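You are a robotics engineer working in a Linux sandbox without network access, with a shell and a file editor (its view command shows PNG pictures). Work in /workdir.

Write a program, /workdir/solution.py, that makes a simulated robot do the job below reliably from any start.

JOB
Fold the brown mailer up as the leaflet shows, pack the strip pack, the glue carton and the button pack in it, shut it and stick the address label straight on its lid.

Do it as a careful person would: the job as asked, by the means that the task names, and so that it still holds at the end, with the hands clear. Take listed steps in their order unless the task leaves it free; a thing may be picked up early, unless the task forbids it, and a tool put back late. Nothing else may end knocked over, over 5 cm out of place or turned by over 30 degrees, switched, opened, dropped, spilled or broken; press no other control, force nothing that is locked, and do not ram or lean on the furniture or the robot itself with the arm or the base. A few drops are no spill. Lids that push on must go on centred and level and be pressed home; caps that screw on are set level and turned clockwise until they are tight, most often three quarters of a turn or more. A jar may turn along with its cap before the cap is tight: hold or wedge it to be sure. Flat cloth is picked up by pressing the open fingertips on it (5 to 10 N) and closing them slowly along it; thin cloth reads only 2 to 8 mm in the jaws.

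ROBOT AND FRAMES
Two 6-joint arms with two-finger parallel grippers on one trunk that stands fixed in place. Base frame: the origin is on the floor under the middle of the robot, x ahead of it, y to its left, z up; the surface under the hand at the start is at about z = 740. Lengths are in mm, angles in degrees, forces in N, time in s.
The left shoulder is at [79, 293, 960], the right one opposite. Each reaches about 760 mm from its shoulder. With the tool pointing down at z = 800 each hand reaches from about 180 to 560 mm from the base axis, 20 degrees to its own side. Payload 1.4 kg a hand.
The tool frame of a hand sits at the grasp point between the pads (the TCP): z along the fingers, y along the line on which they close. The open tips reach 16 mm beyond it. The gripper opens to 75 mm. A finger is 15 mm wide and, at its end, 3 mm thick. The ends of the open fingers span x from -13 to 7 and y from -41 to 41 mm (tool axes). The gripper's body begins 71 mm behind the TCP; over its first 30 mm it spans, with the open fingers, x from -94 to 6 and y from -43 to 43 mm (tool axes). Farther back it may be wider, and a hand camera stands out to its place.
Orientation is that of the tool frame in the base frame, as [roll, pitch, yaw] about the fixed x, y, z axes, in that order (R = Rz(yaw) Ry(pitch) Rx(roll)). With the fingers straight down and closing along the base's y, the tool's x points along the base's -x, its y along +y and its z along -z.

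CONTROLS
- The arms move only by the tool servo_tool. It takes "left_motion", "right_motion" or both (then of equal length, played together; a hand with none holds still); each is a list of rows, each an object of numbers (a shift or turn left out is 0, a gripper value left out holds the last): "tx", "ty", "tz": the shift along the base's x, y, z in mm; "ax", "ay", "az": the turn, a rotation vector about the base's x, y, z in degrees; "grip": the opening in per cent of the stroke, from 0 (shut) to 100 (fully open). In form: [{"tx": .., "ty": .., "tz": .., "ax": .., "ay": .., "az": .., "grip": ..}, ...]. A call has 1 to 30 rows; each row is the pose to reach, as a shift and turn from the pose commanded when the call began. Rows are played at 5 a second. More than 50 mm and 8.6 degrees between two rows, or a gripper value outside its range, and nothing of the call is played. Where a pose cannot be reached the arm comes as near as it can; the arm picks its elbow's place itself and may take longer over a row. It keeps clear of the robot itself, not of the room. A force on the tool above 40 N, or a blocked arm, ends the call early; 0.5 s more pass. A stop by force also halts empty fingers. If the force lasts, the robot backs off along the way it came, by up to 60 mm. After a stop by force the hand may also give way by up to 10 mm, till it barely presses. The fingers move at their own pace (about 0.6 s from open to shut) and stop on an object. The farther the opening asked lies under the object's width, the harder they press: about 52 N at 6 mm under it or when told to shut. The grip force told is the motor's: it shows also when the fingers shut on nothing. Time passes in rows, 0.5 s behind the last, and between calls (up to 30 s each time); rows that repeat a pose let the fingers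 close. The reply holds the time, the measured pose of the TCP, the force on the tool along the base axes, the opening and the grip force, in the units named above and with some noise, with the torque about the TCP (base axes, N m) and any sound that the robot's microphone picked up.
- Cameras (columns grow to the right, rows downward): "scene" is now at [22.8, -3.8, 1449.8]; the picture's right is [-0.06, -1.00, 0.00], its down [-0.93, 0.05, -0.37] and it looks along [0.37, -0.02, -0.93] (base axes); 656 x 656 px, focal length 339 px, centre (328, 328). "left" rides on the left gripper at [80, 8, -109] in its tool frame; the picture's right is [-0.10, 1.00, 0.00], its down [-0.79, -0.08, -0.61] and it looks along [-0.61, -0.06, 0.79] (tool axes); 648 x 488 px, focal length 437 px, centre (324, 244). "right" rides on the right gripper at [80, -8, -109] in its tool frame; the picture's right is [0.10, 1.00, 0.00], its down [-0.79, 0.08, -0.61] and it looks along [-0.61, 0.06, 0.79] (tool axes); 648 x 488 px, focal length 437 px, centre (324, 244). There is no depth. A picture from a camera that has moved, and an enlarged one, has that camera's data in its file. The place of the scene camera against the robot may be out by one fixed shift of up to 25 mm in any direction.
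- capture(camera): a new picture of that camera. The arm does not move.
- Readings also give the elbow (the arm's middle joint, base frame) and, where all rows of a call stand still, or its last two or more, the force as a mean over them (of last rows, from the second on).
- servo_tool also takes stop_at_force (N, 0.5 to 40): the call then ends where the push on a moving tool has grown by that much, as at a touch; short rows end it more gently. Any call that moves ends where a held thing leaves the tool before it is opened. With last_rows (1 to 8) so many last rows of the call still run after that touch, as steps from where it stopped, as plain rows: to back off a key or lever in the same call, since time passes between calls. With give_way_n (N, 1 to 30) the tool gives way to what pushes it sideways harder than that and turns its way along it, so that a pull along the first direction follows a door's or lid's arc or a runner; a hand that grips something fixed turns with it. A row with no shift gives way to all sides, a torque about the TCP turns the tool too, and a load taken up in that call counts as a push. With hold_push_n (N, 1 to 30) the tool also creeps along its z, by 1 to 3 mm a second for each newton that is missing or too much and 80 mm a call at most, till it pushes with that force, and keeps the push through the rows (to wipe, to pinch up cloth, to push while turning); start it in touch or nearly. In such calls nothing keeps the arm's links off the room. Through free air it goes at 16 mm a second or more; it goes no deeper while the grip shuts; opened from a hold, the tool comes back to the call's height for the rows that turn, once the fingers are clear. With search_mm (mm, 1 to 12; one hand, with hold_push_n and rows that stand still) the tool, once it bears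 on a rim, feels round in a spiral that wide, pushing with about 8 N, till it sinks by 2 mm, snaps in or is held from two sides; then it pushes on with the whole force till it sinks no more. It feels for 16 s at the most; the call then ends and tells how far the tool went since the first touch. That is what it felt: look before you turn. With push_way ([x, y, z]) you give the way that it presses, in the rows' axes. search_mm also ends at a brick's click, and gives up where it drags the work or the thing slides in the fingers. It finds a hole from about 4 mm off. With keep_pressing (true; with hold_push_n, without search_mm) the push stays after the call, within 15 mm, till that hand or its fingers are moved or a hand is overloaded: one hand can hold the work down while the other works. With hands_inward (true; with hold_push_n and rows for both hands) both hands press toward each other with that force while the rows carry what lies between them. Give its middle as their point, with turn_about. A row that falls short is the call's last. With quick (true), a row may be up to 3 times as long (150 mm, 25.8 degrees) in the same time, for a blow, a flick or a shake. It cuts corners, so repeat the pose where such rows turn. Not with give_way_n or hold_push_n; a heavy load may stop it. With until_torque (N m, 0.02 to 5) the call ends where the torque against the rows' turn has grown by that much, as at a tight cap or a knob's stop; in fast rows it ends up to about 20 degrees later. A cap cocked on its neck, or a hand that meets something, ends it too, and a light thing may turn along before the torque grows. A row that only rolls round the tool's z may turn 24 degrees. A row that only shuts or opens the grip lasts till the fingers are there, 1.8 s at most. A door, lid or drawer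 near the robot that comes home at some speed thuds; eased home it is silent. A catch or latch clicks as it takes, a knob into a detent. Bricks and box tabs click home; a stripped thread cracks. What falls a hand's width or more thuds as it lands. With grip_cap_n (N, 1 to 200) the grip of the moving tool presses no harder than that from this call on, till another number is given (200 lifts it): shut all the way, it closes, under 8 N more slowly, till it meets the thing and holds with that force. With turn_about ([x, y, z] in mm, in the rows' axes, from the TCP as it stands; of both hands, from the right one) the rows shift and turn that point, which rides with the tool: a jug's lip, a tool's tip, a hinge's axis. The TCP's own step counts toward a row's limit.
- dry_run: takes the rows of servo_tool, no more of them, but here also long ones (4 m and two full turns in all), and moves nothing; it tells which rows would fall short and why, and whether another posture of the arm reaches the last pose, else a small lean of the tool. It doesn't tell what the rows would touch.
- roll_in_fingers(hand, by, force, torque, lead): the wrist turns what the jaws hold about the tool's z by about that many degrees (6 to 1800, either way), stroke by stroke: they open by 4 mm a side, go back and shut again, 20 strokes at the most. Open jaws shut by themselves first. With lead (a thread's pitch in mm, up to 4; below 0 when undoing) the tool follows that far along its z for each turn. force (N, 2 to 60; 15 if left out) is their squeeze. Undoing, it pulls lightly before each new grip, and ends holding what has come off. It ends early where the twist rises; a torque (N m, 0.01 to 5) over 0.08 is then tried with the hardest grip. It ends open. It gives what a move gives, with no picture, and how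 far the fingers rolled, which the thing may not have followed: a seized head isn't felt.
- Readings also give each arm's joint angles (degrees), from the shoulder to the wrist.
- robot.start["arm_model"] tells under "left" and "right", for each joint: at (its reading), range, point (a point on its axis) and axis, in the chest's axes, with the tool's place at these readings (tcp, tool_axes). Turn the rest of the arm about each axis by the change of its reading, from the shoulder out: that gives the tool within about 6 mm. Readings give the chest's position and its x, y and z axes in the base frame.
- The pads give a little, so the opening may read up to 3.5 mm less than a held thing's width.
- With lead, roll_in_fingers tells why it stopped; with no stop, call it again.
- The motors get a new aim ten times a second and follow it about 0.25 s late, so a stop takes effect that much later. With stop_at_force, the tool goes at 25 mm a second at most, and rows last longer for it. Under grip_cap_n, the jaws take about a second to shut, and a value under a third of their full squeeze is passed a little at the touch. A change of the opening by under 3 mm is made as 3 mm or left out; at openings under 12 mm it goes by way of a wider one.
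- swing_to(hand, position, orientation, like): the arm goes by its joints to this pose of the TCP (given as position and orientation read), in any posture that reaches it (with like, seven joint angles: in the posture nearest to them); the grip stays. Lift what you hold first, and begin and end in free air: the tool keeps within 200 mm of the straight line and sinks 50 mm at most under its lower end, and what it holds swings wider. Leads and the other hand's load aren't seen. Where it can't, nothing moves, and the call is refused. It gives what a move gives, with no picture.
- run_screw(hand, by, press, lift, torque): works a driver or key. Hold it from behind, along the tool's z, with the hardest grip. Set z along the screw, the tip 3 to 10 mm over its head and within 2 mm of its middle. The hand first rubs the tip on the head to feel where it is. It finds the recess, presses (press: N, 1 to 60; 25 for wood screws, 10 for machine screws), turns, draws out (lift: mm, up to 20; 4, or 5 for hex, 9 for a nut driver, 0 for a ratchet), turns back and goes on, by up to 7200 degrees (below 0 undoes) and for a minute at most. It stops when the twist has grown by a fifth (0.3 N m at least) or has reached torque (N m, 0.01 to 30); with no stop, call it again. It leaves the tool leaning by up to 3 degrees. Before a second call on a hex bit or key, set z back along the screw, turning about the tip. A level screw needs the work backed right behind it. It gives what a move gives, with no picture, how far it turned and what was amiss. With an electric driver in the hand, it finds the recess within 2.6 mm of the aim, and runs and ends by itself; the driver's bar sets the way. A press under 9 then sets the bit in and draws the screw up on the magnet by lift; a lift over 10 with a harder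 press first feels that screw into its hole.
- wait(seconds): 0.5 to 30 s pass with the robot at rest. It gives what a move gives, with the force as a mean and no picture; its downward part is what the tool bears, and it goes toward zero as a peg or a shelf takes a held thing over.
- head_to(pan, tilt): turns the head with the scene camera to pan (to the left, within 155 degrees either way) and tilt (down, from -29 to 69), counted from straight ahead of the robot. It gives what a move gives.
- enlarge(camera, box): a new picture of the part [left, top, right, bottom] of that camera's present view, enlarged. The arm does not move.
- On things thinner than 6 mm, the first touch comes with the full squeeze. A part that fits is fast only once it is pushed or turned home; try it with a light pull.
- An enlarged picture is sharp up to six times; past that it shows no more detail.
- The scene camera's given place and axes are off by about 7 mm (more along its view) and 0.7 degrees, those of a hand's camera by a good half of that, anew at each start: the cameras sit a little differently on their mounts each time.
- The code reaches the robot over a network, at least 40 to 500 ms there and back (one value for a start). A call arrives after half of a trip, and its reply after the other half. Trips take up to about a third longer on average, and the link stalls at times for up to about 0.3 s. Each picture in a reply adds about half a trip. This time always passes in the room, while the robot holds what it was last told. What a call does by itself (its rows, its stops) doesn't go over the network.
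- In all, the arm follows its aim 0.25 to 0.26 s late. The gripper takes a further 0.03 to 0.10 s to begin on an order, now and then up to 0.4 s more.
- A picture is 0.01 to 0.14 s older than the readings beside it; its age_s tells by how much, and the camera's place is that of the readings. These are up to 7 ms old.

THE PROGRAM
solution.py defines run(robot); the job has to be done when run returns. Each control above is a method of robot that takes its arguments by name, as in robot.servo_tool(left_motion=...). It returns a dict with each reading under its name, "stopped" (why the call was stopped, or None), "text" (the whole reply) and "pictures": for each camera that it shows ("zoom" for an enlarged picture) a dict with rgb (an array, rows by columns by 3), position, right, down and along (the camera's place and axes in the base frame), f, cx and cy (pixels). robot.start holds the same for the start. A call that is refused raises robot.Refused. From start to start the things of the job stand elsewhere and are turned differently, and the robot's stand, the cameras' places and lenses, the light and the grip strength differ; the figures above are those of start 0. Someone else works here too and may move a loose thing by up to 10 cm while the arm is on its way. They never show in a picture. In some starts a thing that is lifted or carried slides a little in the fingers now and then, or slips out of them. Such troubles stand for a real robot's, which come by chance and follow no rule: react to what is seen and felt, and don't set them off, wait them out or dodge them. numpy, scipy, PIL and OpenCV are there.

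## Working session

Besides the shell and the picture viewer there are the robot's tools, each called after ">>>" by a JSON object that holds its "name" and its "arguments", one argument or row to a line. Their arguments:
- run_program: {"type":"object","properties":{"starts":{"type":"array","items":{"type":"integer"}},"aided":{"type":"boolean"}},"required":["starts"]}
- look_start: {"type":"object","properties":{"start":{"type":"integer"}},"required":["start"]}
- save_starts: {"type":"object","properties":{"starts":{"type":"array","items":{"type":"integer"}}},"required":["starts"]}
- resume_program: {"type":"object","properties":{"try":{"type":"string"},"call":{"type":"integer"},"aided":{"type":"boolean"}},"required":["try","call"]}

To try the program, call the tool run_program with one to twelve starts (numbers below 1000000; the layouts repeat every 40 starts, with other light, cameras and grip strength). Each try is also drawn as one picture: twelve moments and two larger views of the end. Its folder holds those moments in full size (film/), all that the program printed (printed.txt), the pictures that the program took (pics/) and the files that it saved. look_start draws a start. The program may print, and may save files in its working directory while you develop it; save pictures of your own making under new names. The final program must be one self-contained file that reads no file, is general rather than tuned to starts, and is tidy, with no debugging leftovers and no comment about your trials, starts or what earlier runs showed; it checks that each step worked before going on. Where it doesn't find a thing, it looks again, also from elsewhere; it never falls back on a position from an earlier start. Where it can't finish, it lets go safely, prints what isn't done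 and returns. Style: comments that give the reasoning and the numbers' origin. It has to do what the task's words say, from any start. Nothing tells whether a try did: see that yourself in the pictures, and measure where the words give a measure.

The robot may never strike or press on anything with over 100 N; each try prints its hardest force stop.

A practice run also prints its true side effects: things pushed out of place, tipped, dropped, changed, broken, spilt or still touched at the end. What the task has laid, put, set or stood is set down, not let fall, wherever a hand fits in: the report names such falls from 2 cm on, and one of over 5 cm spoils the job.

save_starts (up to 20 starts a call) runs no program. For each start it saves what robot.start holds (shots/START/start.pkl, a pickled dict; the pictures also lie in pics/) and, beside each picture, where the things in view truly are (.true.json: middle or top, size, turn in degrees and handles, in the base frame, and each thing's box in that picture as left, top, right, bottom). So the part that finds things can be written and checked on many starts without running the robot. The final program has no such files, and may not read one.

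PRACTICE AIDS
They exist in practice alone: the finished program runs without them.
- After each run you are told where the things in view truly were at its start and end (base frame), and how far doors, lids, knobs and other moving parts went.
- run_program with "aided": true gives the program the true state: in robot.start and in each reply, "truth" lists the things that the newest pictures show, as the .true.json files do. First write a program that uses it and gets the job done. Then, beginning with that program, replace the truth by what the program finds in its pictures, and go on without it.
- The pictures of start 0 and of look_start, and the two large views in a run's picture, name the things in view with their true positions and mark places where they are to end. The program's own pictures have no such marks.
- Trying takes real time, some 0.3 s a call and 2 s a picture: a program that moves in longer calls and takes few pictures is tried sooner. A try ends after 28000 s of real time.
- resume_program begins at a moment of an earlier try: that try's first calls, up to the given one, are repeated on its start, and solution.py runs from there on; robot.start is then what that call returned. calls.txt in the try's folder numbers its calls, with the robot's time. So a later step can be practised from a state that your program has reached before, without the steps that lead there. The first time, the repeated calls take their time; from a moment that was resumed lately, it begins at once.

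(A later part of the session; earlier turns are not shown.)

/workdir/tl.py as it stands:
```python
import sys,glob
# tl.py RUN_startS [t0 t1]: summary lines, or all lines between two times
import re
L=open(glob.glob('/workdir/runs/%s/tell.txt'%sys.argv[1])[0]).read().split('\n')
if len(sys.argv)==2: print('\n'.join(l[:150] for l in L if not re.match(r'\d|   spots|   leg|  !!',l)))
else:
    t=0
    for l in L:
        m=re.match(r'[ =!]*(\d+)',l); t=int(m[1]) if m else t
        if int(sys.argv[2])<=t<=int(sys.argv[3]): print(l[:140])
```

>>> {"name": "run_program", "arguments": {
  "starts": [78,60,61,54,70,58],
  "aided": true
}}

```text
start 78: the program ran to its end; ended at 326 s after 148 calls; force stops 0; side effects: none; picture: runs/107_start78/film.png
truly, at the start (base frame, mm): brown mailer middle [421.0, -47.0, 741.0], turned -83.0 degrees; strip pack middle [732.0, 330.0, 757.0], turned -39.0 degrees; brown mailer inside top [425.0, -46.0, 743.0], turned -83.0 degrees; glue carton middle [685.0, 271.0, 757.0], turned -39.0 degrees; button pack middle [638.0, 213.0, 757.0], turned -39.0 degrees; address label middle [486.0, -449.0, 815.0], turned -94.0 degrees; brown mailer right front ear middle [336.0, -193.0, 741.0], turned to -0.0 degrees (shut 90.0, open 0.0); brown mailer front wall middle [319.0, -59.0, 741.0], turned to 0.0 degrees (shut 90.0, open 0.0); brown mailer right outer wall middle [438.0, -191.0, 741.0], turned to 0.0 degrees (shut 90.0, open 0.0); brown mailer right wall top middle [443.0, -230.0, 741.0], turned to 0.0 degrees (shut 90.0, open 0.0); brown mailer right inner wall middle [447.0, -269.0, 741.0], turned to 0.0 degrees (shut 90.0, open 0.0); brown mailer left front ear middle [304.0, 76.0, 741.0], turned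 to -0.0 degrees (shut 90.0, open 0.0); brown mailer right back ear middle [538.0, -169.0, 741.0], turned to 0.0 degrees (shut 90.0, open 0.0); brown mailer back wall middle [523.0, -34.0, 741.0], turned to -0.0 degrees (shut 90.0, open 0.0); brown mailer left outer wall middle [404.0, 97.0, 741.0], turned to 0.0 degrees (shut 90.0, open 0.0); brown mailer left wall top middle [399.0, 137.0, 741.0], turned to 0.0 degrees (shut 90.0, open 0.0)
truly, at the end (base frame, mm): brown mailer middle [421.0, -47.0, 741.0], turned -83.0 degrees; strip pack middle [446.0, 43.0, 751.0], turned -93.0 degrees; brown mailer inside top [425.0, -46.0, 743.0], turned -83.0 degrees; glue carton middle [398.0, 75.0, 751.0], turned -86.0 degrees; button pack middle [394.0, -34.0, 751.0], turned -2.0 degrees; address label middle [486.0, -449.0, 815.0], turned -94.0 degrees; brown mailer left inner wall middle [394.0, 176.0, 741.0], turned to -0.0 degrees (shut 90.0, open 0.0); brown mailer left wall top middle [399.0, 137.0, 741.0], turned to 0.0 degrees (shut 90.0, open 0.0); label feeder middle [519.0, -451.0, 777.0], turned -94.0 degrees; brown mailer left outer wall middle [404.0, 97.0, 741.0], turned to 0.0 degrees (shut 90.0, open 0.0); brown mailer left front ear middle [304.0, 76.0, 742.0], turned to 0.0 degrees (shut 90.0, open 0.0); brown mailer left back ear middle [506.0, 100.0, 742.0], turned to 0.0 degrees (shut 90.0, open 0.0); brown mailer right inner wall middle [447.0, -269.0, 742.0], turned to -0.0 degrees (shut 90.0, open 0.0); order picking board middle [685.0, 271.0, 744.0], turned -39.0 degrees
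truly, parts that move: brown mailer right front ear turns from 90 (shut) to 0 (open) degrees: -0 at the start, -0 to -0 on the way, 0 at the end; brown mailer front wall turns from 90 (shut) to 0 (open) degrees: 0 at the start, 0 to 0 on the way, 0 at the end; brown mailer right outer wall turns from 90 (shut) to 0 (open) degrees: 0 at the start, 0 to 0 on the way, 0 at the end; brown mailer right wall top turns from 90 (shut) to 0 (open) degrees: 0 at the start, 0 to 0 on the way, -0 at the end; brown mailer right inner wall turns from 90 (shut) to 0 (open) degrees: 0 at the start, 0 to 0 on the way, -0 at the end; brown mailer left front ear turns from 90 (shut) to 0 (open) degrees: -0 at the start, -0 to -0 on the way, 0 at the end; brown mailer right back ear turns from 90 (shut) to 0 (open) degrees: 0 at the start, 0 to 0 on the way, 0 at the end; brown mailer back wall turns from 90 (shut) to 0 (open) degrees: -0 at the start, -0 to -0 on the way, 0 at the end
strip pack miss [ 6.7 23.5] -93.0
glue carton miss [ 0.6 28.4] -86.0
button pack miss [ 8.  -1.7] -2.0
cpu 57 mem 261

start 60: the program ran to its end; ended at 300 s after 145 calls; force stops 0; side effects: strip pack was let fall 4 cm into its place; picture: runs/107_start60/film.png
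truly, at the start (base frame, mm): brown mailer middle [341.0, 56.0, 741.0], turned -59.0 degrees; strip pack middle [666.0, 414.0, 757.0], turned -104.0 degrees; brown mailer inside top [344.0, 58.0, 743.0], turned -59.0 degrees; glue carton middle [593.0, 433.0, 757.0], turned -104.0 degrees; button pack middle [521.0, 451.0, 757.0], turned -104.0 degrees; address label middle [405.0, -285.0, 815.0], turned -85.0 degrees; brown mailer front wall middle [253.0, 3.0, 741.0], turned to 0.0 degrees (shut 90.0, open 0.0); brown mailer left inner wall middle [224.0, 248.0, 741.0], turned to 0.0 degrees (shut 90.0, open 0.0); brown mailer left wall top middle [245.0, 214.0, 741.0], turned to 0.0 degrees (shut 90.0, open 0.0); brown mailer left back ear middle [357.0, 225.0, 741.0], turned to 0.0 degrees (shut 90.0, open 0.0); brown mailer left outer wall middle [265.0, 180.0, 741.0], turned to 0.0 degrees (shut 90.0, open 0.0); brown mailer left front ear middle [184.0, 119.0, 741.0], turned to -0.0 degrees (shut 90.0, open 0.0); brown mailer right front ear middle [324.0, -112.0, 741.0], turned to -0.0 degrees (shut 90.0, open 0.0); brown mailer right outer wall middle [416.0, -68.0, 741.0], turned to 0.0 degrees (shut 90.0, open 0.0); brown mailer left lid wing middle [451.0, 269.0, 741.0], turned to 0.0 degrees (shut 90.0, open 0.0); brown mailer back wall middle [429.0, 110.0, 741.0], turned to -0.0 degrees (shut 90.0, open 0.0)
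truly, at the end (base frame, mm): brown mailer middle [340.0, 56.0, 741.0], turned -59.0 degrees; strip pack middle [646.0, 395.0, 757.0], turned -105.0 degrees; brown mailer inside top [344.0, 58.0, 743.0], turned -59.0 degrees; glue carton middle [402.0, 51.0, 751.0], turned 92.0 degrees; button pack middle [393.0, -36.0, 751.0], turned -180.0 degrees; address label middle [405.0, -285.0, 815.0], turned -85.0 degrees; brown mailer left back ear middle [357.0, 224.0, 742.0], turned to 0.0 degrees (shut 90.0, open 0.0); brown mailer left lid wing middle [451.0, 269.0, 742.0], turned to 0.0 degrees (shut 90.0, open 0.0); brown mailer left inner wall middle [224.0, 247.0, 742.0], turned to -0.0 degrees (shut 90.0, open 0.0); brown mailer left wall top middle [244.0, 214.0, 742.0], turned to -0.0 degrees (shut 90.0, open 0.0); brown mailer left outer wall middle [265.0, 179.0, 742.0], turned to 0.0 degrees (shut 90.0, open 0.0); order picking board middle [595.0, 433.0, 744.0], turned -104.0 degrees; brown mailer lid middle [515.0, 162.0, 742.0], turned to -0.0 degrees (shut 90.0, open 0.0); brown mailer back wall middle [428.0, 109.0, 742.0], turned to 0.0 degrees (shut 90.0, open 0.0); brown mailer left front ear middle [183.0, 118.0, 742.0], turned to -0.0 degrees (shut 90.0, open 0.0); brown mailer tuck flap middle [599.0, 213.0, 741.0], turned to 0.0 degrees (shut 90.0, open 0.0)
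truly, parts that move: brown mailer front wall turns from 90 (shut) to 0 (open) degrees: 0 at the start, 0 to 0 on the way, 0 at the end; brown mailer left inner wall turns from 90 (shut) to 0 (open) degrees: 0 at the start, 0 to 0 on the way, -0 at the end; brown mailer left wall top turns from 90 (shut) to 0 (open) degrees: 0 at the start, 0 to 0 on the way, -0 at the end; brown mailer left back ear turns from 90 (shut) to 0 (open) degrees: 0 at the start, 0 to 0 on the way, 0 at the end; brown mailer left outer wall turns from 90 (shut) to 0 (open) degrees: 0 at the start, 0 to 0 on the way, 0 at the end; brown mailer left front ear turns from 90 (shut) to 0 (open) degrees: -0 at the start, -0 to -0 on the way, -0 at the end; brown mailer right front ear turns from 90 (shut) to 0 (open) degrees: -0 at the start, -0 to -0 on the way, 0 at the end; brown mailer right outer wall turns from 90 (shut) to 0 (open) degrees: 0 at the start, 0 to 0 on the way, 0 at the end
strip pack the pack has slipped out of the fingers
glue carton miss [4.9 7.7] 92.0
button pack miss [ 7.1 -0.4] -180.0
cpu 56 mem 244

start 61: the program ran to its end; ended at 324 s after 148 calls; force stops 0; side effects: none; picture: runs/107_start61/film.png
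truly, at the start (base frame, mm): brown mailer middle [340.0, 14.0, 741.0], turned -85.0 degrees; strip pack middle [659.0, 387.0, 757.0], turned -83.0 degrees; brown mailer inside top [344.0, 14.0, 743.0], turned -85.0 degrees; glue carton middle [584.0, 378.0, 757.0], turned -83.0 degrees; button pack middle [510.0, 369.0, 757.0], turned -83.0 degrees; address label middle [418.0, -394.0, 815.0], turned -81.0 degrees; brown mailer front wall middle [238.0, 5.0, 741.0], turned to 0.0 degrees (shut 90.0, open 0.0); brown mailer right front ear middle [251.0, -130.0, 741.0], turned to -0.0 degrees (shut 90.0, open 0.0); brown mailer right outer wall middle [353.0, -130.0, 741.0], turned to 0.0 degrees (shut 90.0, open 0.0); brown mailer right wall top middle [356.0, -170.0, 741.0], turned to 0.0 degrees (shut 90.0, open 0.0); brown mailer right inner wall middle [360.0, -209.0, 741.0], turned to 0.0 degrees (shut 90.0, open 0.0); brown mailer back wall middle [443.0, 23.0, 741.0], turned to -0.0 degrees (shut 90.0, open 0.0); brown mailer right back ear middle [453.0, -111.0, 741.0], turned to 0.0 degrees (shut 90.0, open 0.0); brown mailer left front ear middle [227.0, 139.0, 741.0], turned to -0.0 degrees (shut 90.0, open 0.0); brown mailer left outer wall middle [327.0, 158.0, 741.0], turned to 0.0 degrees (shut 90.0, open 0.0); brown mailer left wall top middle [323.0, 198.0, 741.0], turned to 0.0 degrees (shut 90.0, open 0.0)
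truly, at the end (base frame, mm): brown mailer middle [340.0, 14.0, 741.0], turned -85.0 degrees; strip pack middle [444.0, 24.0, 751.0], turned 95.0 degrees; brown mailer inside top [344.0, 14.0, 743.0], turned -85.0 degrees; glue carton middle [392.0, 53.0, 751.0], turned -91.0 degrees; button pack middle [383.0, -34.0, 751.0], turned 0.0 degrees; address label middle [418.0, -394.0, 815.0], turned -81.0 degrees; brown mailer left inner wall middle [320.0, 237.0, 742.0], turned to -0.0 degrees (shut 90.0, open 0.0); brown mailer left wall top middle [323.0, 198.0, 742.0], turned to -0.0 degrees (shut 90.0, open 0.0); brown mailer left outer wall middle [327.0, 158.0, 742.0], turned to 0.0 degrees (shut 90.0, open 0.0); brown mailer left back ear middle [429.0, 157.0, 742.0], turned to 0.0 degrees (shut 90.0, open 0.0); order picking board middle [585.0, 378.0, 744.0], turned -83.0 degrees; label feeder middle [451.0, -389.0, 777.0], turned -81.0 degrees; brown mailer left front ear middle [226.0, 139.0, 742.0], turned to 0.0 degrees (shut 90.0, open 0.0); brown mailer left lid wing middle [533.0, 156.0, 742.0], turned to 0.0 degrees (shut 90.0, open 0.0); brown mailer back wall middle [443.0, 23.0, 741.0], turned to 0.0 degrees (shut 90.0, open 0.0); brown mailer right inner wall middle [360.0, -210.0, 742.0], turned to -0.0 degrees (shut 90.0, open 0.0)
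truly, parts that move: brown mailer front wall turns from 90 (shut) to 0 (open) degrees: 0 at the start, 0 to 0 on the way, -0 at the end; brown mailer right front ear turns from 90 (shut) to 0 (open) degrees: -0 at the start, -0 to -0 on the way, 0 at the end; brown mailer right outer wall turns from 90 (shut) to 0 (open) degrees: 0 at the start, 0 to 0 on the way, 0 at the end; brown mailer right wall top turns from 90 (shut) to 0 (open) degrees: 0 at the start, 0 to 0 on the way, -0 at the end; brown mailer right inner wall turns from 90 (shut) to 0 (open) degrees: 0 at the start, 0 to 0 on the way, -0 at the end; brown mailer back wall turns from 90 (shut) to 0 (open) degrees: -0 at the start, -0 to -0 on the way, 0 at the end; brown mailer right back ear turns from 90 (shut) to 0 (open) degrees: 0 at the start, 0 to 0.1 on the way, 0.1 at the end; brown mailer left front ear turns from 90 (shut) to 0 (open) degrees: -0 at the start, -0 to -0 on the way, 0 at the end
strip pack miss [9.8 3.8] 95.0
glue carton miss [-0.1  6. ] -91.0
button pack miss [ 1.6 -1.9] 0.0
cpu 55 mem 262

start 54: the program ran to its end; ended at 308 s after 147 calls; force stops 0; side effects: strip pack was let fall 2 cm into its place; picture: runs/107_start54/film.png
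truly, at the start (base frame, mm): brown mailer middle [325.0, 203.0, 741.0], turned -109.0 degrees; strip pack middle [580.0, 605.0, 757.0], turned -29.0 degrees; brown mailer inside top [329.0, 202.0, 743.0], turned -109.0 degrees; glue carton middle [544.0, 539.0, 757.0], turned -29.0 degrees; button pack middle [508.0, 473.0, 757.0], turned -29.0 degrees; address label middle [408.0, -237.0, 815.0], turned -98.0 degrees; brown mailer right wall top middle [264.0, 29.0, 741.0], turned to 0.0 degrees (shut 90.0, open 0.0); brown mailer right outer wall middle [277.0, 66.0, 741.0], turned to 0.0 degrees (shut 90.0, open 0.0); brown mailer right inner wall middle [251.0, -9.0, 741.0], turned to 0.0 degrees (shut 90.0, open 0.0); brown mailer right front ear middle [185.0, 109.0, 741.0], turned to -0.0 degrees (shut 90.0, open 0.0); brown mailer right back ear middle [377.0, 42.0, 741.0], turned to 0.0 degrees (shut 90.0, open 0.0); brown mailer left front ear middle [274.0, 364.0, 741.0], turned to -0.0 degrees (shut 90.0, open 0.0); brown mailer left wall top middle [387.0, 377.0, 741.0], turned to 0.0 degrees (shut 90.0, open 0.0); brown mailer left outer wall middle [373.0, 340.0, 741.0], turned to 0.0 degrees (shut 90.0, open 0.0); brown mailer left inner wall middle [400.0, 414.0, 741.0], turned to 0.0 degrees (shut 90.0, open 0.0); brown mailer front wall middle [228.0, 237.0, 741.0], turned to 0.0 degrees (shut 90.0, open 0.0)
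truly, at the end (base frame, mm): brown mailer middle [326.0, 201.0, 741.0], turned -109.0 degrees; strip pack middle [435.0, 48.0, 751.0], turned -78.0 degrees; brown mailer inside top [330.0, 199.0, 743.0], turned -109.0 degrees; glue carton middle [391.0, 60.0, 751.0], turned -86.0 degrees; button pack middle [385.0, -30.0, 748.0], turned 1.0 degrees; address label middle [408.0, -237.0, 815.0], turned -98.0 degrees; brown mailer left front ear middle [273.0, 361.0, 742.0], turned to 0.0 degrees (shut 90.0, open 0.0); brown mailer left wall top middle [386.0, 376.0, 742.0], turned to -0.0 degrees (shut 90.0, open 0.0); brown mailer left outer wall middle [373.0, 338.0, 742.0], turned to -0.0 degrees (shut 90.0, open 0.0); brown mailer left inner wall middle [398.0, 413.0, 741.0], turned to -0.0 degrees (shut 90.0, open 0.0); brown mailer left back ear middle [466.0, 296.0, 742.0], turned to 0.0 degrees (shut 90.0, open 0.0); brown mailer front wall middle [229.0, 234.0, 742.0], turned to 0.0 degrees (shut 90.0, open 0.0); brown mailer back wall middle [424.0, 167.0, 741.0], turned to -0.0 degrees (shut 90.0, open 0.0); order picking board middle [545.0, 540.0, 744.0], turned -29.0 degrees; brown mailer left lid wing middle [560.0, 252.0, 742.0], turned to 0.0 degrees (shut 90.0, open 0.0); brown mailer right front ear middle [186.0, 105.0, 742.0], turned to 0.0 degrees (shut 90.0, open 0.0)
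truly, parts that move: brown mailer right wall top turns from 90 (shut) to 0 (open) degrees: 0 at the start, 0 to 0 on the way, -0 at the end; brown mailer right outer wall turns from 90 (shut) to 0 (open) degrees: 0 at the start, 0 to 0 on the way, 0 at the end; brown mailer right inner wall turns from 90 (shut) to 0 (open) degrees: 0 at the start, 0 to 0 on the way, -0 at the end; brown mailer right front ear turns from 90 (shut) to 0 (open) degrees: -0 at the start, -0 to -0 on the way, 0 at the end; brown mailer right back ear turns from 90 (shut) to 0 (open) degrees: 0 at the start, -0.1 to 0 on the way, -0 at the end; brown mailer left front ear turns from 90 (shut) to 0 (open) degrees: -0 at the start, -0 to -0 on the way, 0 at the end; brown mailer left wall top turns from 90 (shut) to 0 (open) degrees: 0 at the start, 0 to 0 on the way, -0 at the end; brown mailer left outer wall turns from 90 (shut) to 0 (open) degrees: 0 at the start, 0 to 0 on the way, -0 at the end
strip pack miss [ 5.  22.9] -78.0
glue carton miss [3.2 9.1] -86.0
button pack miss [ 6.6 -1.8] 1.0
cpu 56 mem 259

start 70: the program ran to its end; ended at 295 s after 135 calls; force stops 0; side effects: none; picture: runs/107_start70/film.png
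truly, at the start (base frame, mm): brown mailer middle [302.0, -17.0, 741.0], turned -106.0 degrees; strip pack middle [662.0, 310.0, 757.0], turned -103.0 degrees; brown mailer inside top [306.0, -18.0, 743.0], turned -106.0 degrees; glue carton middle [589.0, 327.0, 757.0], turned -103.0 degrees; button pack middle [516.0, 345.0, 757.0], turned -103.0 degrees; address label middle [385.0, -436.0, 815.0], turned -95.0 degrees; brown mailer front wall middle [204.0, 12.0, 741.0], turned to 0.0 degrees (shut 90.0, open 0.0); brown mailer right outer wall middle [261.0, -156.0, 741.0], turned to 0.0 degrees (shut 90.0, open 0.0); brown mailer right front ear middle [166.0, -118.0, 741.0], turned to -0.0 degrees (shut 90.0, open 0.0); brown mailer back wall middle [401.0, -46.0, 741.0], turned to -0.0 degrees (shut 90.0, open 0.0); brown mailer right wall top middle [250.0, -194.0, 741.0], turned to 0.0 degrees (shut 90.0, open 0.0); brown mailer right back ear middle [361.0, -175.0, 741.0], turned to 0.0 degrees (shut 90.0, open 0.0); brown mailer right inner wall middle [239.0, -232.0, 741.0], turned to 0.0 degrees (shut 90.0, open 0.0); brown mailer left outer wall middle [343.0, 122.0, 741.0], turned to 0.0 degrees (shut 90.0, open 0.0); brown mailer left front ear middle [243.0, 141.0, 741.0], turned to -0.0 degrees (shut 90.0, open 0.0); brown mailer left back ear middle [438.0, 84.0, 741.0], turned to 0.0 degrees (shut 90.0, open 0.0)
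truly, at the end (base frame, mm): brown mailer middle [302.0, -17.0, 742.0], turned -107.0 degrees; strip pack middle [659.0, 323.0, 757.0], turned -98.0 degrees; brown mailer inside top [306.0, -18.0, 743.0], turned -107.0 degrees; glue carton middle [410.0, 57.0, 751.0], turned 88.0 degrees; button pack middle [400.0, -34.0, 751.0], turned 178.0 degrees; address label middle [385.0, -436.0, 815.0], turned -95.0 degrees; brown mailer left inner wall middle [366.0, 198.0, 742.0], turned to -0.0 degrees (shut 90.0, open 0.0); brown mailer left wall top middle [355.0, 160.0, 742.0], turned to 0.0 degrees (shut 90.0, open 0.0); order picking board middle [589.0, 327.0, 744.0], turned -103.0 degrees; brown mailer left front ear middle [243.0, 141.0, 742.0], turned to -0.0 degrees (shut 90.0, open 0.0); brown mailer left outer wall middle [343.0, 122.0, 742.0], turned to 0.0 degrees (shut 90.0, open 0.0); brown mailer left back ear middle [438.0, 84.0, 742.0], turned to 0.0 degrees (shut 90.0, open 0.0); label feeder middle [418.0, -439.0, 777.0], turned -95.0 degrees; brown mailer left lid wing middle [534.0, 44.0, 742.0], turned to 0.0 degrees (shut 90.0, open 0.0); brown mailer front wall middle [204.0, 12.0, 742.0], turned to -0.0 degrees (shut 90.0, open 0.0)
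truly, parts that move: brown mailer front wall turns from 90 (shut) to 0 (open) degrees: 0 at the start, 0 to 0 on the way, -0 at the end; brown mailer right outer wall turns from 90 (shut) to 0 (open) degrees: 0 at the start, 0 to 0 on the way, 0 at the end; brown mailer right front ear turns from 90 (shut) to 0 (open) degrees: -0 at the start, -0 to -0 on the way, -0 at the end; brown mailer back wall turns from 90 (shut) to 0 (open) degrees: -0 at the start, -0 to -0 on the way, 0 at the end; brown mailer right wall top turns from 90 (shut) to 0 (open) degrees: 0 at the start, 0 to 0 on the way, 0 at the end; brown mailer right back ear turns from 90 (shut) to 0 (open) degrees: 0 at the start, 0 to 0 on the way, 0 at the end; brown mailer right inner wall turns from 90 (shut) to 0 (open) degrees: 0 at the start, 0 to 0 on the way, 0 at the end; brown mailer left outer wall turns from 90 (shut) to 0 (open) degrees: 0 at the start, 0 to 0 on the way, 0 at the end
strip pack the strip pack is not between the fingers
glue carton miss [2.4 8.7] 88.0
button pack miss [ 4.  -3.3] 178.0
cpu 54 mem 246

start 58: the program ran to its end; ended at 289 s after 149 calls; force stops 0; side effects: none; picture: runs/107_start58/film.png
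truly, at the start (base frame, mm): brown mailer middle [401.0, 38.0, 741.0], turned -175.0 degrees; strip pack middle [534.0, 301.0, 757.0], turned 118.0 degrees; brown mailer inside top [401.0, 34.0, 743.0], turned -175.0 degrees; glue carton middle [600.0, 336.0, 757.0], turned 118.0 degrees; button pack middle [667.0, 371.0, 757.0], turned 118.0 degrees; address label middle [434.0, -400.0, 815.0], turned -106.0 degrees; brown mailer right front ear middle [258.0, 128.0, 741.0], turned to -0.0 degrees (shut 90.0, open 0.0); brown mailer front wall middle [392.0, 140.0, 741.0], turned to 0.0 degrees (shut 90.0, open 0.0); brown mailer right back ear middle [274.0, -74.0, 741.0], turned to 0.0 degrees (shut 90.0, open 0.0); brown mailer right outer wall middle [256.0, 26.0, 741.0], turned to -0.0 degrees (shut 90.0, open 0.0); brown mailer right lid wing middle [293.0, -177.0, 741.0], turned to 0.0 degrees (shut 90.0, open 0.0); brown mailer right wall top middle [216.0, 23.0, 741.0], turned to 0.0 degrees (shut 90.0, open 0.0); brown mailer right inner wall middle [177.0, 20.0, 741.0], turned to 0.0 degrees (shut 90.0, open 0.0); brown mailer back wall middle [409.0, -65.0, 741.0], turned to -0.0 degrees (shut 90.0, open 0.0); brown mailer lid middle [417.0, -166.0, 741.0], turned to 0.0 degrees (shut 90.0, open 0.0); brown mailer left front ear middle [527.0, 150.0, 741.0], turned to -0.0 degrees (shut 90.0, open 0.0)
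truly, at the end (base frame, mm): brown mailer middle [401.0, 38.0, 741.0], turned -175.0 degrees; strip pack middle [455.0, 21.0, 751.0], turned 88.0 degrees; brown mailer inside top [402.0, 34.0, 743.0], turned -175.0 degrees; glue carton middle [409.0, 54.0, 751.0], turned 88.0 degrees; button pack middle [411.0, -34.0, 751.0], turned 93.0 degrees; address label middle [434.0, -400.0, 815.0], turned -106.0 degrees; label feeder middle [465.0, -410.0, 777.0], turned -106.0 degrees; brown mailer front wall middle [393.0, 140.0, 742.0], turned to 0.0 degrees (shut 90.0, open 0.0); order picking board middle [601.0, 336.0, 744.0], turned 118.0 degrees; brown mailer right front ear middle [258.0, 128.0, 742.0], turned to 0.0 degrees (shut 90.0, open 0.0); brown mailer left front ear middle [528.0, 150.0, 742.0], turned to 0.0 degrees (shut 90.0, open 0.0); brown mailer tuck flap middle [426.0, -264.0, 741.0], turned to 0.0 degrees (shut 90.0, open 0.0); brown mailer right outer wall middle [257.0, 26.0, 742.0], turned to 0.0 degrees (shut 90.0, open 0.0); brown mailer right wall top middle [217.0, 23.0, 742.0], turned to -0.0 degrees (shut 90.0, open 0.0)
truly, parts that move: brown mailer right front ear turns from 90 (shut) to 0 (open) degrees: -0 at the start, -0 to -0 on the way, 0 at the end; brown mailer front wall turns from 90 (shut) to 0 (open) degrees: 0 at the start, 0 to 0 on the way, 0 at the end; brown mailer right back ear turns from 90 (shut) to 0 (open) degrees: 0 at the start, 0 to 0 on the way, 0 at the end; brown mailer right outer wall turns from 90 (shut) to 0 (open) degrees: -0 at the start, -0 to -0 on the way, 0 at the end; brown mailer right lid wing turns from 90 (shut) to 0 (open) degrees: 0 at the start, 0 to 0 on the way, 0 at the end; brown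 mailer right wall top turns from 90 (shut) to 0 (open) degrees: 0 at the start, 0 to 0 on the way, -0 at the end; brown mailer right inner wall turns from 90 (shut) to 0 (open) degrees: 0 at the start, 0 to 0 on the way, 0 at the end; brown mailer back wall turns from 90 (shut) to 0 (open) degrees: -0 at the start, -0 to -0 on the way, 0 at the end
strip pack miss [ 5.6 -1.1] 88.0
glue carton miss [1.4 4.7] 88.0
button pack miss [14.8 -4.3] 93.0
cpu 57 mem 263
```

```bash
cd /workdir; wc -l src/*.py; cat src/f_pack.py
```

```text
   175 src/a_geom.py
   192 src/b_arm.py
   263 src/c_rig.py
   315 src/d_see.py
   220 src/d_track.py
   502 src/e_fold.py
   293 src/f_pack.py
   258 src/h_plan.py
   136 src/k_job.py
   112 src/x_dev.py
  2466 total


# ---------------------------------------------------------------- packing and labelling

PACK_HEIGHT = 16
# Length and width; the place in the box (u, v) and the way the hand's camera faces there.
PACKS = {'strip pack': (125, 36, (31, 0), 90), 'glue carton': (92, 30, (-11, 27), 90),
         'button pack': (56, 42, (-22, -52), 180)}
LABEL_PLACE = flat(1, -20, 0, LID_TOP)      # as the leaflet has it, beside the print on the lid


def pack_colour(name, rgb):
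    """Where a picture, scaled so that the card is 1, 1, 1, has this pack's colour."""
    red, green, blue = np.moveaxis(rgb + 0.05, 2, 0)
    mask = {'strip pack': (blue > 1) & (blue > 1.22 * red) & (blue < 1.75 * red),
            'glue carton': (blue > 1.75 * red) & (blue > 0.55),
            'button pack': (green > 1.3 * blue) & (red > 0.7)}[name]
    return mask.astype('f')


def match_pack(name, picture, card, near, reach, yaws=range(0, 180, 3), elsewhere=False):
    """The pose at which the picture shows this pack, lying as high as near does; or None.
    The cells marked as elsewhere are not searched."""
    outline, ray = rectangle(*PACKS[name][:2]), (near - picture.pose)[:3, 3]
    # The white pack's sides are too dark to show; those of the others do.
    depth = PACK_HEIGHT / 2 * (0.3 if name == 'strip pack' else 1)
    z = near[2, 3] + PACK_HEIGHT - depth
    # Closing takes away the print on the pack.
    colour = cv2.morphologyEx(picture.from_above(pack_colour(name, picture.rgb / card), z), cv2.MORPH_CLOSE, np.ones((3, 3)))
    score = np.where(elsewhere, -1, (2 * colour - 1) * picture.from_above(picture.clear, z))
    pose = match(score, [outline], yaws, near, reach, 8, depth * ray[:2] / ray[2])[0]
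    inside = score[footprint(pose, outline)]
    # A quarter of the pack must show, and most of what shows must have its colour.
    if np.mean(inside > 0) > max(0.25, 2 * np.mean(inside < 0)):
        return raised(pose, near[2, 3] - TABLE)


def over(yaw, tilt, roll):
    """The hand with its fingertips at the origin and its camera toward yaw, tilted about the
    jaws' length and rolled about the line on which they close."""
    return frame(axes=turn((0, 0, yaw)) @ turn((tilt, 0, 0)) @ turn((0, roll, 0))) @ tool((0, 0, 0), (0, 0, -1), (1, 0, 0))


def hovering(grasp):
    """From here the hand's camera sees all of what it is to take."""
    return grasp @ frame((22, 0, -95))


class Packer(Folder):

    stuck = LABEL_PLACE     # where on the mailer the label is
    pressed = False         # and whether it has been pressed on
    held = None             # the pack in the hand: its name, its size along and across the jaws, the hand's roll
    taken = None            # where it came from, and how the hand stood there

    def in_box(self, pose):
        return np.all(np.abs(carry(inv(self.box), pose[:3, 3])[:2]) < (FLOOR_U, FLOOR_V))

    def spot_pack(self, name, picture, near, reach):
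        """Look for a pack in this picture, and note where it lies."""
        for panel, pose in panel_frames(self.box, self.angles).items():
            corners = carry(pose, at_height(PANELS[panel][3], 0))
            if not picture.camera and corners[:, 2].max() > TABLE + 40:
                corners[:, 2] = np.maximum(corners[:, 2], TABLE + PACK_HEIGHT)
                cv2.fillConvexPoly(picture.clear, picture.project(corners).astype('i4'), 0)
        elsewhere = (self.obstacles['leaflet'][0] < 10) | (self.obstacles['feeder'][0] < 30)
        # The second pass knows better how high it lies and from where it is seen.
        for reach in (reach, 30):
            near = match_pack(name, picture, self.cards[picture.camera], near, reach, elsewhere=elsewhere)
            if near is None:
                return False
            near[2, 3] = BOARD_TOP if on_map(self.obstacles['board'][0], near[:2, 3]) == 0 else TABLE + CARD * self.in_box(near)
        self.packs[name] = near
        return True

    def search_pack(self, name):
        for move in (self.step_aside, self.park):
            move(*SIDES)
            if self.spot_pack(name, self.picture(), flat(480, 250, 0, BOARD_TOP), 460):
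                return
        raise Failed(f'the {name} is nowhere to be seen')

    def packed(self, name):
        """Whether the pack lies on the box's floor, clear of where wings and tuck flap come down."""
        room = carry(self.box, [(u, v, z) for u, v in rectangle(190, 270) for z in (0, 80)])
        if not self.spot_pack(name, self.picture(around=room), raised(self.box, CARD), 110):
            return False
        u, v, _ = carry(inv(self.box) @ self.packs[name], at_height(rectangle(*PACKS[name][:2]), 0)).T
        print('   packed',name,np.array([u.min(),u.max(),v.min(),v.max()])); told(self,name)
        return u.min() > -60 and u.max() < 72 and np.abs(v).max() < 84

    def grasp(self, name):
        """The best way for the left hand to take a pack: the pack's frame turned to the hand's
        camera, the pack's length and width in that frame, and the hand's tilt and roll."""
        arm, size, lying = self.arms[LEFT], PACKS[name][:2], self.packs[name]
        # Jaws that close a little aslant turn the pack to suit them; that lengthens the reach.
        yaws = [yaw + aslant for yaw in range(0, 360, 90 if size[0] < 60 else 180) for aslant in (-14, 0, 14)]
        options = np.array(list(product(yaws, range(-18, 19, 6), range(-15, 46, 5))))
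        poses = np.array([lying @ over(*option) for option in options])
        gap = size[0 if size[0] < 60 else 1] + 19
        spare = np.full(len(options), 25.0)
        for there in (raised(poses, 8), raised(poses, 100) if self.in_box(lying) else hovering(poses)):
            postures, miss = arm.solve(there)
            room = self.room(LEFT, postures, gap)
            centres, radii = arm.balls(postures, gap)
            others = [(slab_distance(pose, rectangle(*PACKS[other][:2]), PACK_HEIGHT, centres) - radii).min(1) + 15
                      for other, pose in self.packs.items() if other != name]
            # With the elbow under 40 degrees the joints' friction reads like a blow.
            spare = np.min([spare, arm.slack(postures, miss), 2 * (postures[:, 2] - 42), room['refusal'] - 15,
                            room['leaflet'], room['feeder'], 3 * room['mailer'], *others], 0)
        yaw, tilt, roll = options.T
        # An upright hand grips deepest; the jaws have little to spare across a pack's length.
        crosswise = np.abs(sin(yaw)) > 0.5
        best = np.argmax(spare - np.abs(tilt) / 2 - np.abs(roll - 18) / 5 - 6 * crosswise - 12 * (yaw % 90 > 0))
        self.expect(spare[best] > -25, f'the {name} is out of reach')
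        return lying @ flat(0, 0, yaw[best], 0), size[::-1 if crosswise[best] else 1], tilt[best], roll[best]

    def find_again(self, name):
        """Make sure with the hand's camera that a pack has not been moved."""
        for _ in range(4):
            lying, (_, width), tilt, roll = self.grasp(name)
            self.travel(LEFT, hovering(lying @ over(0, tilt, roll)), min(width + 30, 75))
            self.stay(LEFT, rows=2)
            if not self.spot_pack(name, self.picture(LEFT), lying, 120):
                self.search_pack(name)
            elif norm((self.packs[name] - lying)[:3, 3]) < 30:
                return
        raise Failed(f'the {name} does not lie where it was seen')

    def pick(self, name):
        """Take a pack by its sides and lift it; the arm's load then has its corners."""
        inside = self.in_box(self.packs[name])
        if not inside:
            self.find_again(name)
        lying, size, tilt, roll = self.grasp(name); print('   grasp',name,lying[:3,3],yaw_of(inv(self.packs[name])@lying),tilt,roll); told(self,name)
        # The lower fingertip rests on the ground, and the hand sinks as the jaws close.
        grip = lying @ over(0, tilt, roll)
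        self.travel(LEFT, raised(grip, 100 if inside else 50), min(size[1] + (16 if inside else 30), 75))
        self.line(LEFT, raised(grip, 40), 12)
        self.line(LEFT, raised(grip, 28), 6); tell(self,'over pack',LEFT)
        grip = self.settle(LEFT) @ grip
        self.line(LEFT, raised(grip, abs(sin(tilt)) * size[1] / 2 - 3), 5); tell(self,'at pack',LEFT)
        self.squeeze(LEFT, 40, 7); tell(self,'gripped %.1f'%self.gap(LEFT),LEFT)
        self.expect(abs(self.gap(LEFT) - size[1]) < 7, f'the {name} is not between the fingers')
        self.held = (name, size, roll)
        self.note_load(np.eye(4))
        self.taken = (lying, over(0, tilt, roll))
        self.line(LEFT, raised(grip, 40), 8); tell(self,'lifted %.1f %.0fN'%(self.gap(LEFT),self.reading['left_grasp_force']),LEFT)
        self.line(LEFT, raised(grip, 100) if lying[2, 3] < BOARD_TOP else backed(raised(grip, 40), 50))

    def note_load(self, pose):
        """The pack has this pose from where it should be between the fingertips."""
        _, size, roll = self.held
        corners = [(x, y, z) for x, y in rectangle(*size) for z in (0, PACK_HEIGHT)]
        self.arms[LEFT].load = carry(inv(over(0, 0, roll)) @ pose, corners)

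    def holds_pack(self):
        if self.gap(LEFT) < 10:
            self.arms[LEFT].load = NOTHING
        return len(self.arms[LEFT].load) > 0

    def look_at_load(self):
        """A pack that was seen aslant is not gripped quite in its middle, and it may slide. So the
        hand's picture is read as if the pack lay on the table under the fingertips."""
        name, size, roll = self.held
        picture, under = self.picture(LEFT), flat(500, 0, 0)
        picture.pose = under @ over(0, 0, roll) @ inv(self.actual(LEFT)) @ picture.pose
        seen = match_pack(name, picture, self.cards[LEFT], under, 45, [90 * (size[0] < size[1])]); print('   load',name,seen is not None and (inv(under)@seen)[:2,3])
        if seen is not None:
            self.note_load(frame((seen[0, 3] - under[0, 3], 0, 0)))

    def set_down(self, place, hand):
        """Lower the pack on to this place until it or a fingertip touches, and let go."""
        def touching():
            points = carry(hand, [*self.arms[LEFT].load, (2, width / 2, TIP), (2, -width / 2, TIP)])
            return place @ frame((*-points[:8, :2].mean(0), -points[:, 2].min())) @ hand

        width = self.gap(LEFT)
        self.travel(LEFT, raised(touching(), 100), 0); tell(self,'above %.1f'%self.gap(LEFT),LEFT)
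        self.expect(self.holds_pack(), 'the pack has slipped out of the fingers')
        self.look_at_load()
        pose = touching()
        self.line(LEFT, raised(pose, 95), 12)
        self.line(LEFT, raised(pose, 45), 12)
        self.line(LEFT, raised(pose, 30), 6); tell(self,'low %.1f'%self.gap(LEFT),LEFT)
        pose = self.settle(LEFT) @ pose
        self.line(LEFT, raised(pose, -3), 6); tell(self,'down %.1f'%self.gap(LEFT),LEFT)
        self.expect(self.actual(LEFT)[2, 3] < pose[2, 3] + 22, 'the pack has caught on something')
        self.arms[LEFT].load = NOTHING
        self.stay(LEFT, gap=width + 9, rows=3)
        self.line(LEFT, raised(pose, 95), 12); tell(self,'off',LEFT)

    def put_in(self, name, tilt, roll):
        """The hand leans away from the nearest wall."""
        *_, (u, v), yaw = PACKS[name]
        if not self.holds_pack():
            self.pick(name)
        self.set_down(self.box @ frame((u, v, CARD)), over(yaw, tilt, roll))

    def whiteness(self, picture):
        """1 on the label and -1 on the dark feeder, with the label's print taken out."""
        size = int(9 * picture.focal / norm(picture.pose[:3, 3] - self.label[:3, 3])) | 1
        blue = cv2.morphologyEx(picture.rgb[..., 2], cv2.MORPH_CLOSE, np.ones((size, size)))
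        return np.clip(3 * blue / self.cards[picture.camera][2] - 3.3, -1, 1)

    def spot_label(self, picture, z, near=None, reach=np.inf):
        """The label's pose at this height as the picture shows it, or None."""
        white = self.whiteness(picture)
        score = picture.from_above(white, z) * picture.from_above(picture.clear, z)
        start, fit = match(score, [LABEL], range(-90, 90, 4), near, reach, 8)
        if fit < 0.5:
            return None
        pose = start = raised(start, z - TABLE)
        points, normals = (at_height(part, 0) for part in along_edges(LABEL, 3))
        for reach in (8, 4):
            pixels, across, steep = picture.steps(white, carry(pose, points), normals @ pose[:3, :3].T, reach)

            def misses(change):
                off = picture.project(carry(start @ flat(*change, 0), points)) - pixels
                return np.r_[np.sum(off * across, 1)[steep > 0.3], change / 5]

            pose = start @ flat(*least_squares(misses, np.zeros(3), loss='cauchy').x, 0)
        return pose

    def take_label(self):
        """Pinch the end that hangs over the feeder's edge, and peel the label off upward."""
        def grip():
            return self.label @ tool((-37, 0, 0), lean(0, 45), OUTWARD)

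        for _ in range(4):
            self.travel(RIGHT, raised(backed(grip(), 50), 45), 34)
            self.stay(RIGHT, rows=2)
            seen = self.spot_label(self.picture(RIGHT), FEEDER_TOP, self.label, 120)
            if seen is None:
                self.step_aside(RIGHT)
                self.find_label(self.picture())
                continue
            moved = rows_needed(seen, self.label, 25, 15) > 1
            self.note_label(seen)
            if not moved:
                break
        else:
            raise Failed('the label was not found on its feeder')
        self.line(RIGHT, backed(grip(), 35), 10)
        self.settle(RIGHT); tell(self,'before',RIGHT)
        self.line(RIGHT, frame((self.pose(RIGHT) - self.actual(RIGHT))[:3, 3]) @ grip(), 6); tell(self,'at label',RIGHT)
        self.squeeze(RIGHT, 200); tell(self,'gripped %.2f'%self.gap(RIGHT),RIGHT)
        # It hangs on along the fingers.
        self.arms[RIGHT].load = at_height(rectangle(62, 20), TIP + 75)
        self.line(RIGHT, raised(grip(), 30), 4)
        self.line(RIGHT, raised(grip(), 110), 12); tell(self,'lifted',RIGHT)

    def lay_label(self):
        """The hanging end touches the lid first and sticks. The held end is lowered about it,
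        and the opened fingers are drawn out from under it. The glue clings to them and would drag
        the box along, so the other hand holds it."""
        def at(a):
            radius = 81 + a / 11
            return self.box @ LABEL_PLACE @ tool((43 - radius * cos(a), 0, radius * sin(a)), lean(0, 48), OUTWARD)

        if not len(self.arms[RIGHT].load):
            self.take_label()
            self.look()
        self.hold(LEFT, 0, 76, lean(34, 16), force=10, height=LID_TOP)
        self.travel(RIGHT, raised(at(55), 45), 0)
        self.line(RIGHT, raised(at(55), 25), 8)
        self.settle(RIGHT); tell(self,'above',RIGHT)
        self.line(RIGHT, at(55), 5); tell(self,'touch',RIGHT)
        self.follow(RIGHT, [at(a) for a in span(55, 7, 4)]); tell(self,'low',RIGHT)
        self.stay(RIGHT, gap=12, rows=3)
        self.arms[RIGHT].load = NOTHING
        self.line(RIGHT, frame(self.box[:3, :3] @ (-45, 0, 4)) @ at(7), 4); tell(self,'out',RIGHT)
        self.line(RIGHT, raised(self.pose(RIGHT), 40))
        self.let_go(LEFT, 50); tell(self,'free',RIGHT)

    def shut_and_label(self, *how):
        self.shut(*how)
        self.park(*SIDES)
        self.lay_label()

    def press_label(self, s, forward):
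        """Both fingertips press it on, row by row from the end that stuck first."""
        def at(u, height=0):
            return self.box @ self.stuck @ tool((u, 0, height), lean(0, forward), TO_ROBOT)

        self.travel(s, at(42, 40), 36)
        for u in span(42, -42, 17):
            self.line(s, at(u, 12), 10)
            self.line(s, at(u, -1), 5)
            self.stay(s, force=[(0, 0, -push) for push in (2, 4, 7, 7)], rows=4); tell(self,'pressed',s)
            self.line(s, at(u, 12), 10)
        self.line(s, at(-42, 60))
        self.pressed = True
```

```bash
cd /workdir; cat dev/p2.py; for s in 78 54; do echo == $s; python3 tl.py 107_start$s | cut -c1-220 | tail -60; done
```

```text
def trial(robot):
    job=Job(robot); job.start(); P=[]
    def picture(self,side=None,around=None,_p=Eyes.picture):
        rb=self.robot; got=[]
        class R:
            def capture(s,**k): got.append(rb.capture(**k)); return got[-1]
            def enlarge(s,**k): got.append(rb.enlarge(**k)); return got[-1]
        self.robot=R()
        try: p=_p(self,side,around)
        finally: self.robot=rb
        self.reading=dict(self.reading,truth=got[-1].get('truth'))
        if side:
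            shot=got[-1]['pictures']['left']
            P.append(dict(shot=dict(shot,rgb=cv2.imencode('.jpg',shot['rgb'],[1,97])[1]),pose=p.pose,clear=cv2.imencode('.png',(255*p.clear).astype('u1'))[1],card=self.cards[1],truth=got[-1].get('truth'),hand=self.actual(1),held=self.held if len(self.arms[1].load) else None,name=name))
            pickle.dump(P,open('hand.pkl','wb'))
        return p
    Eyes.picture=picture
    for name, tilt, rolls in zip(PACKS, (-21, -9, 10), ((5, 24), (0, 30), (14, 24))):
        try:
            roll = np.clip(job.grasp(name)[3], *rolls)
            job.pick(name); *_, (u, v), yaw = PACKS[name]
            place=flat(410+u,20+v,0,TABLE+CARD); job.set_down(place,over(yaw,tilt,roll)); job.park(1); job.picture()
            t=thing(job,name); M=truth_state(job.reading['truth'])[0]; o=(job.box@inv(M))[:2]@np.r_[t['centre'],1] if M is not None else t['centre'][:2]
            print(name,'miss',o-place[:2,3],t['yaw'])
        except Failed as e: print(name,e); job.withdraw(); job.park(1)
== 78
   calibrated 161.8 [0.7 1.7 3.1]
   162 [423. -46.   7.]   
   grasp strip pack [740. 324. 749.] 14.000000000000007 -18 45
    strip pack ([732.0, 330.0, 757.0], [125.0, 36.0, 16.0], -39.0, 0, [749.0, 765.0])
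   load strip pack False
strip pack miss [ 6.7 23.5] -93.0
   grasp glue carton [696. 260. 749.] -5.826060613281687e-16 -6 45
    glue carton ([685.0, 271.0, 757.0], [92.0, 30.0, 17.0], -39.0, 0, [749.0, 766.0])
   load glue carton False
glue carton miss [ 0.6 28.4] -86.0
   grasp button pack [640. 208. 749.] -5.826060613281687e-16 0 35
    button pack ([638.0, 213.0, 757.0], [56.0, 42.0, 16.0], -39.0, 0, [749.0, 765.0])
   load button pack [20. -4.]
button pack miss [ 8.  -1.7] -2.0
== 54
   calibrated 152.1 [0.5 2.  2.8]
   152 [340. 198. -20.]   mis[13. 13.]
   grasp strip pack [612. 588. 749.] -3.606668210654104e-15 -12 45
    strip pack ([580.0, 605.0, 757.0], [125.0, 36.0, 16.0], -29.0, 0, [749.0, 765.0])
   load strip pack False
strip pack miss [ 5.  22.9] -78.0
   grasp glue carton [576. 524. 749.] -3.606668210654104e-15 0 35
    glue carton ([544.0, 539.0, 757.0], [92.0, 30.0, 17.0], -29.0, 0, [749.0, 766.0])
   load glue carton [ 8. -4.]
glue carton miss [3.2 9.1] -86.0
   grasp button pack [528. 464. 749.] -3.606668210654104e-15 0 20
    button pack ([509.0, 474.0, 757.0], [56.0, 42.0, 16.0], -29.0, 0, [749.0, 765.0])
   load button pack [12. -4.]
button pack miss [ 6.6 -1.8] 1.0
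```

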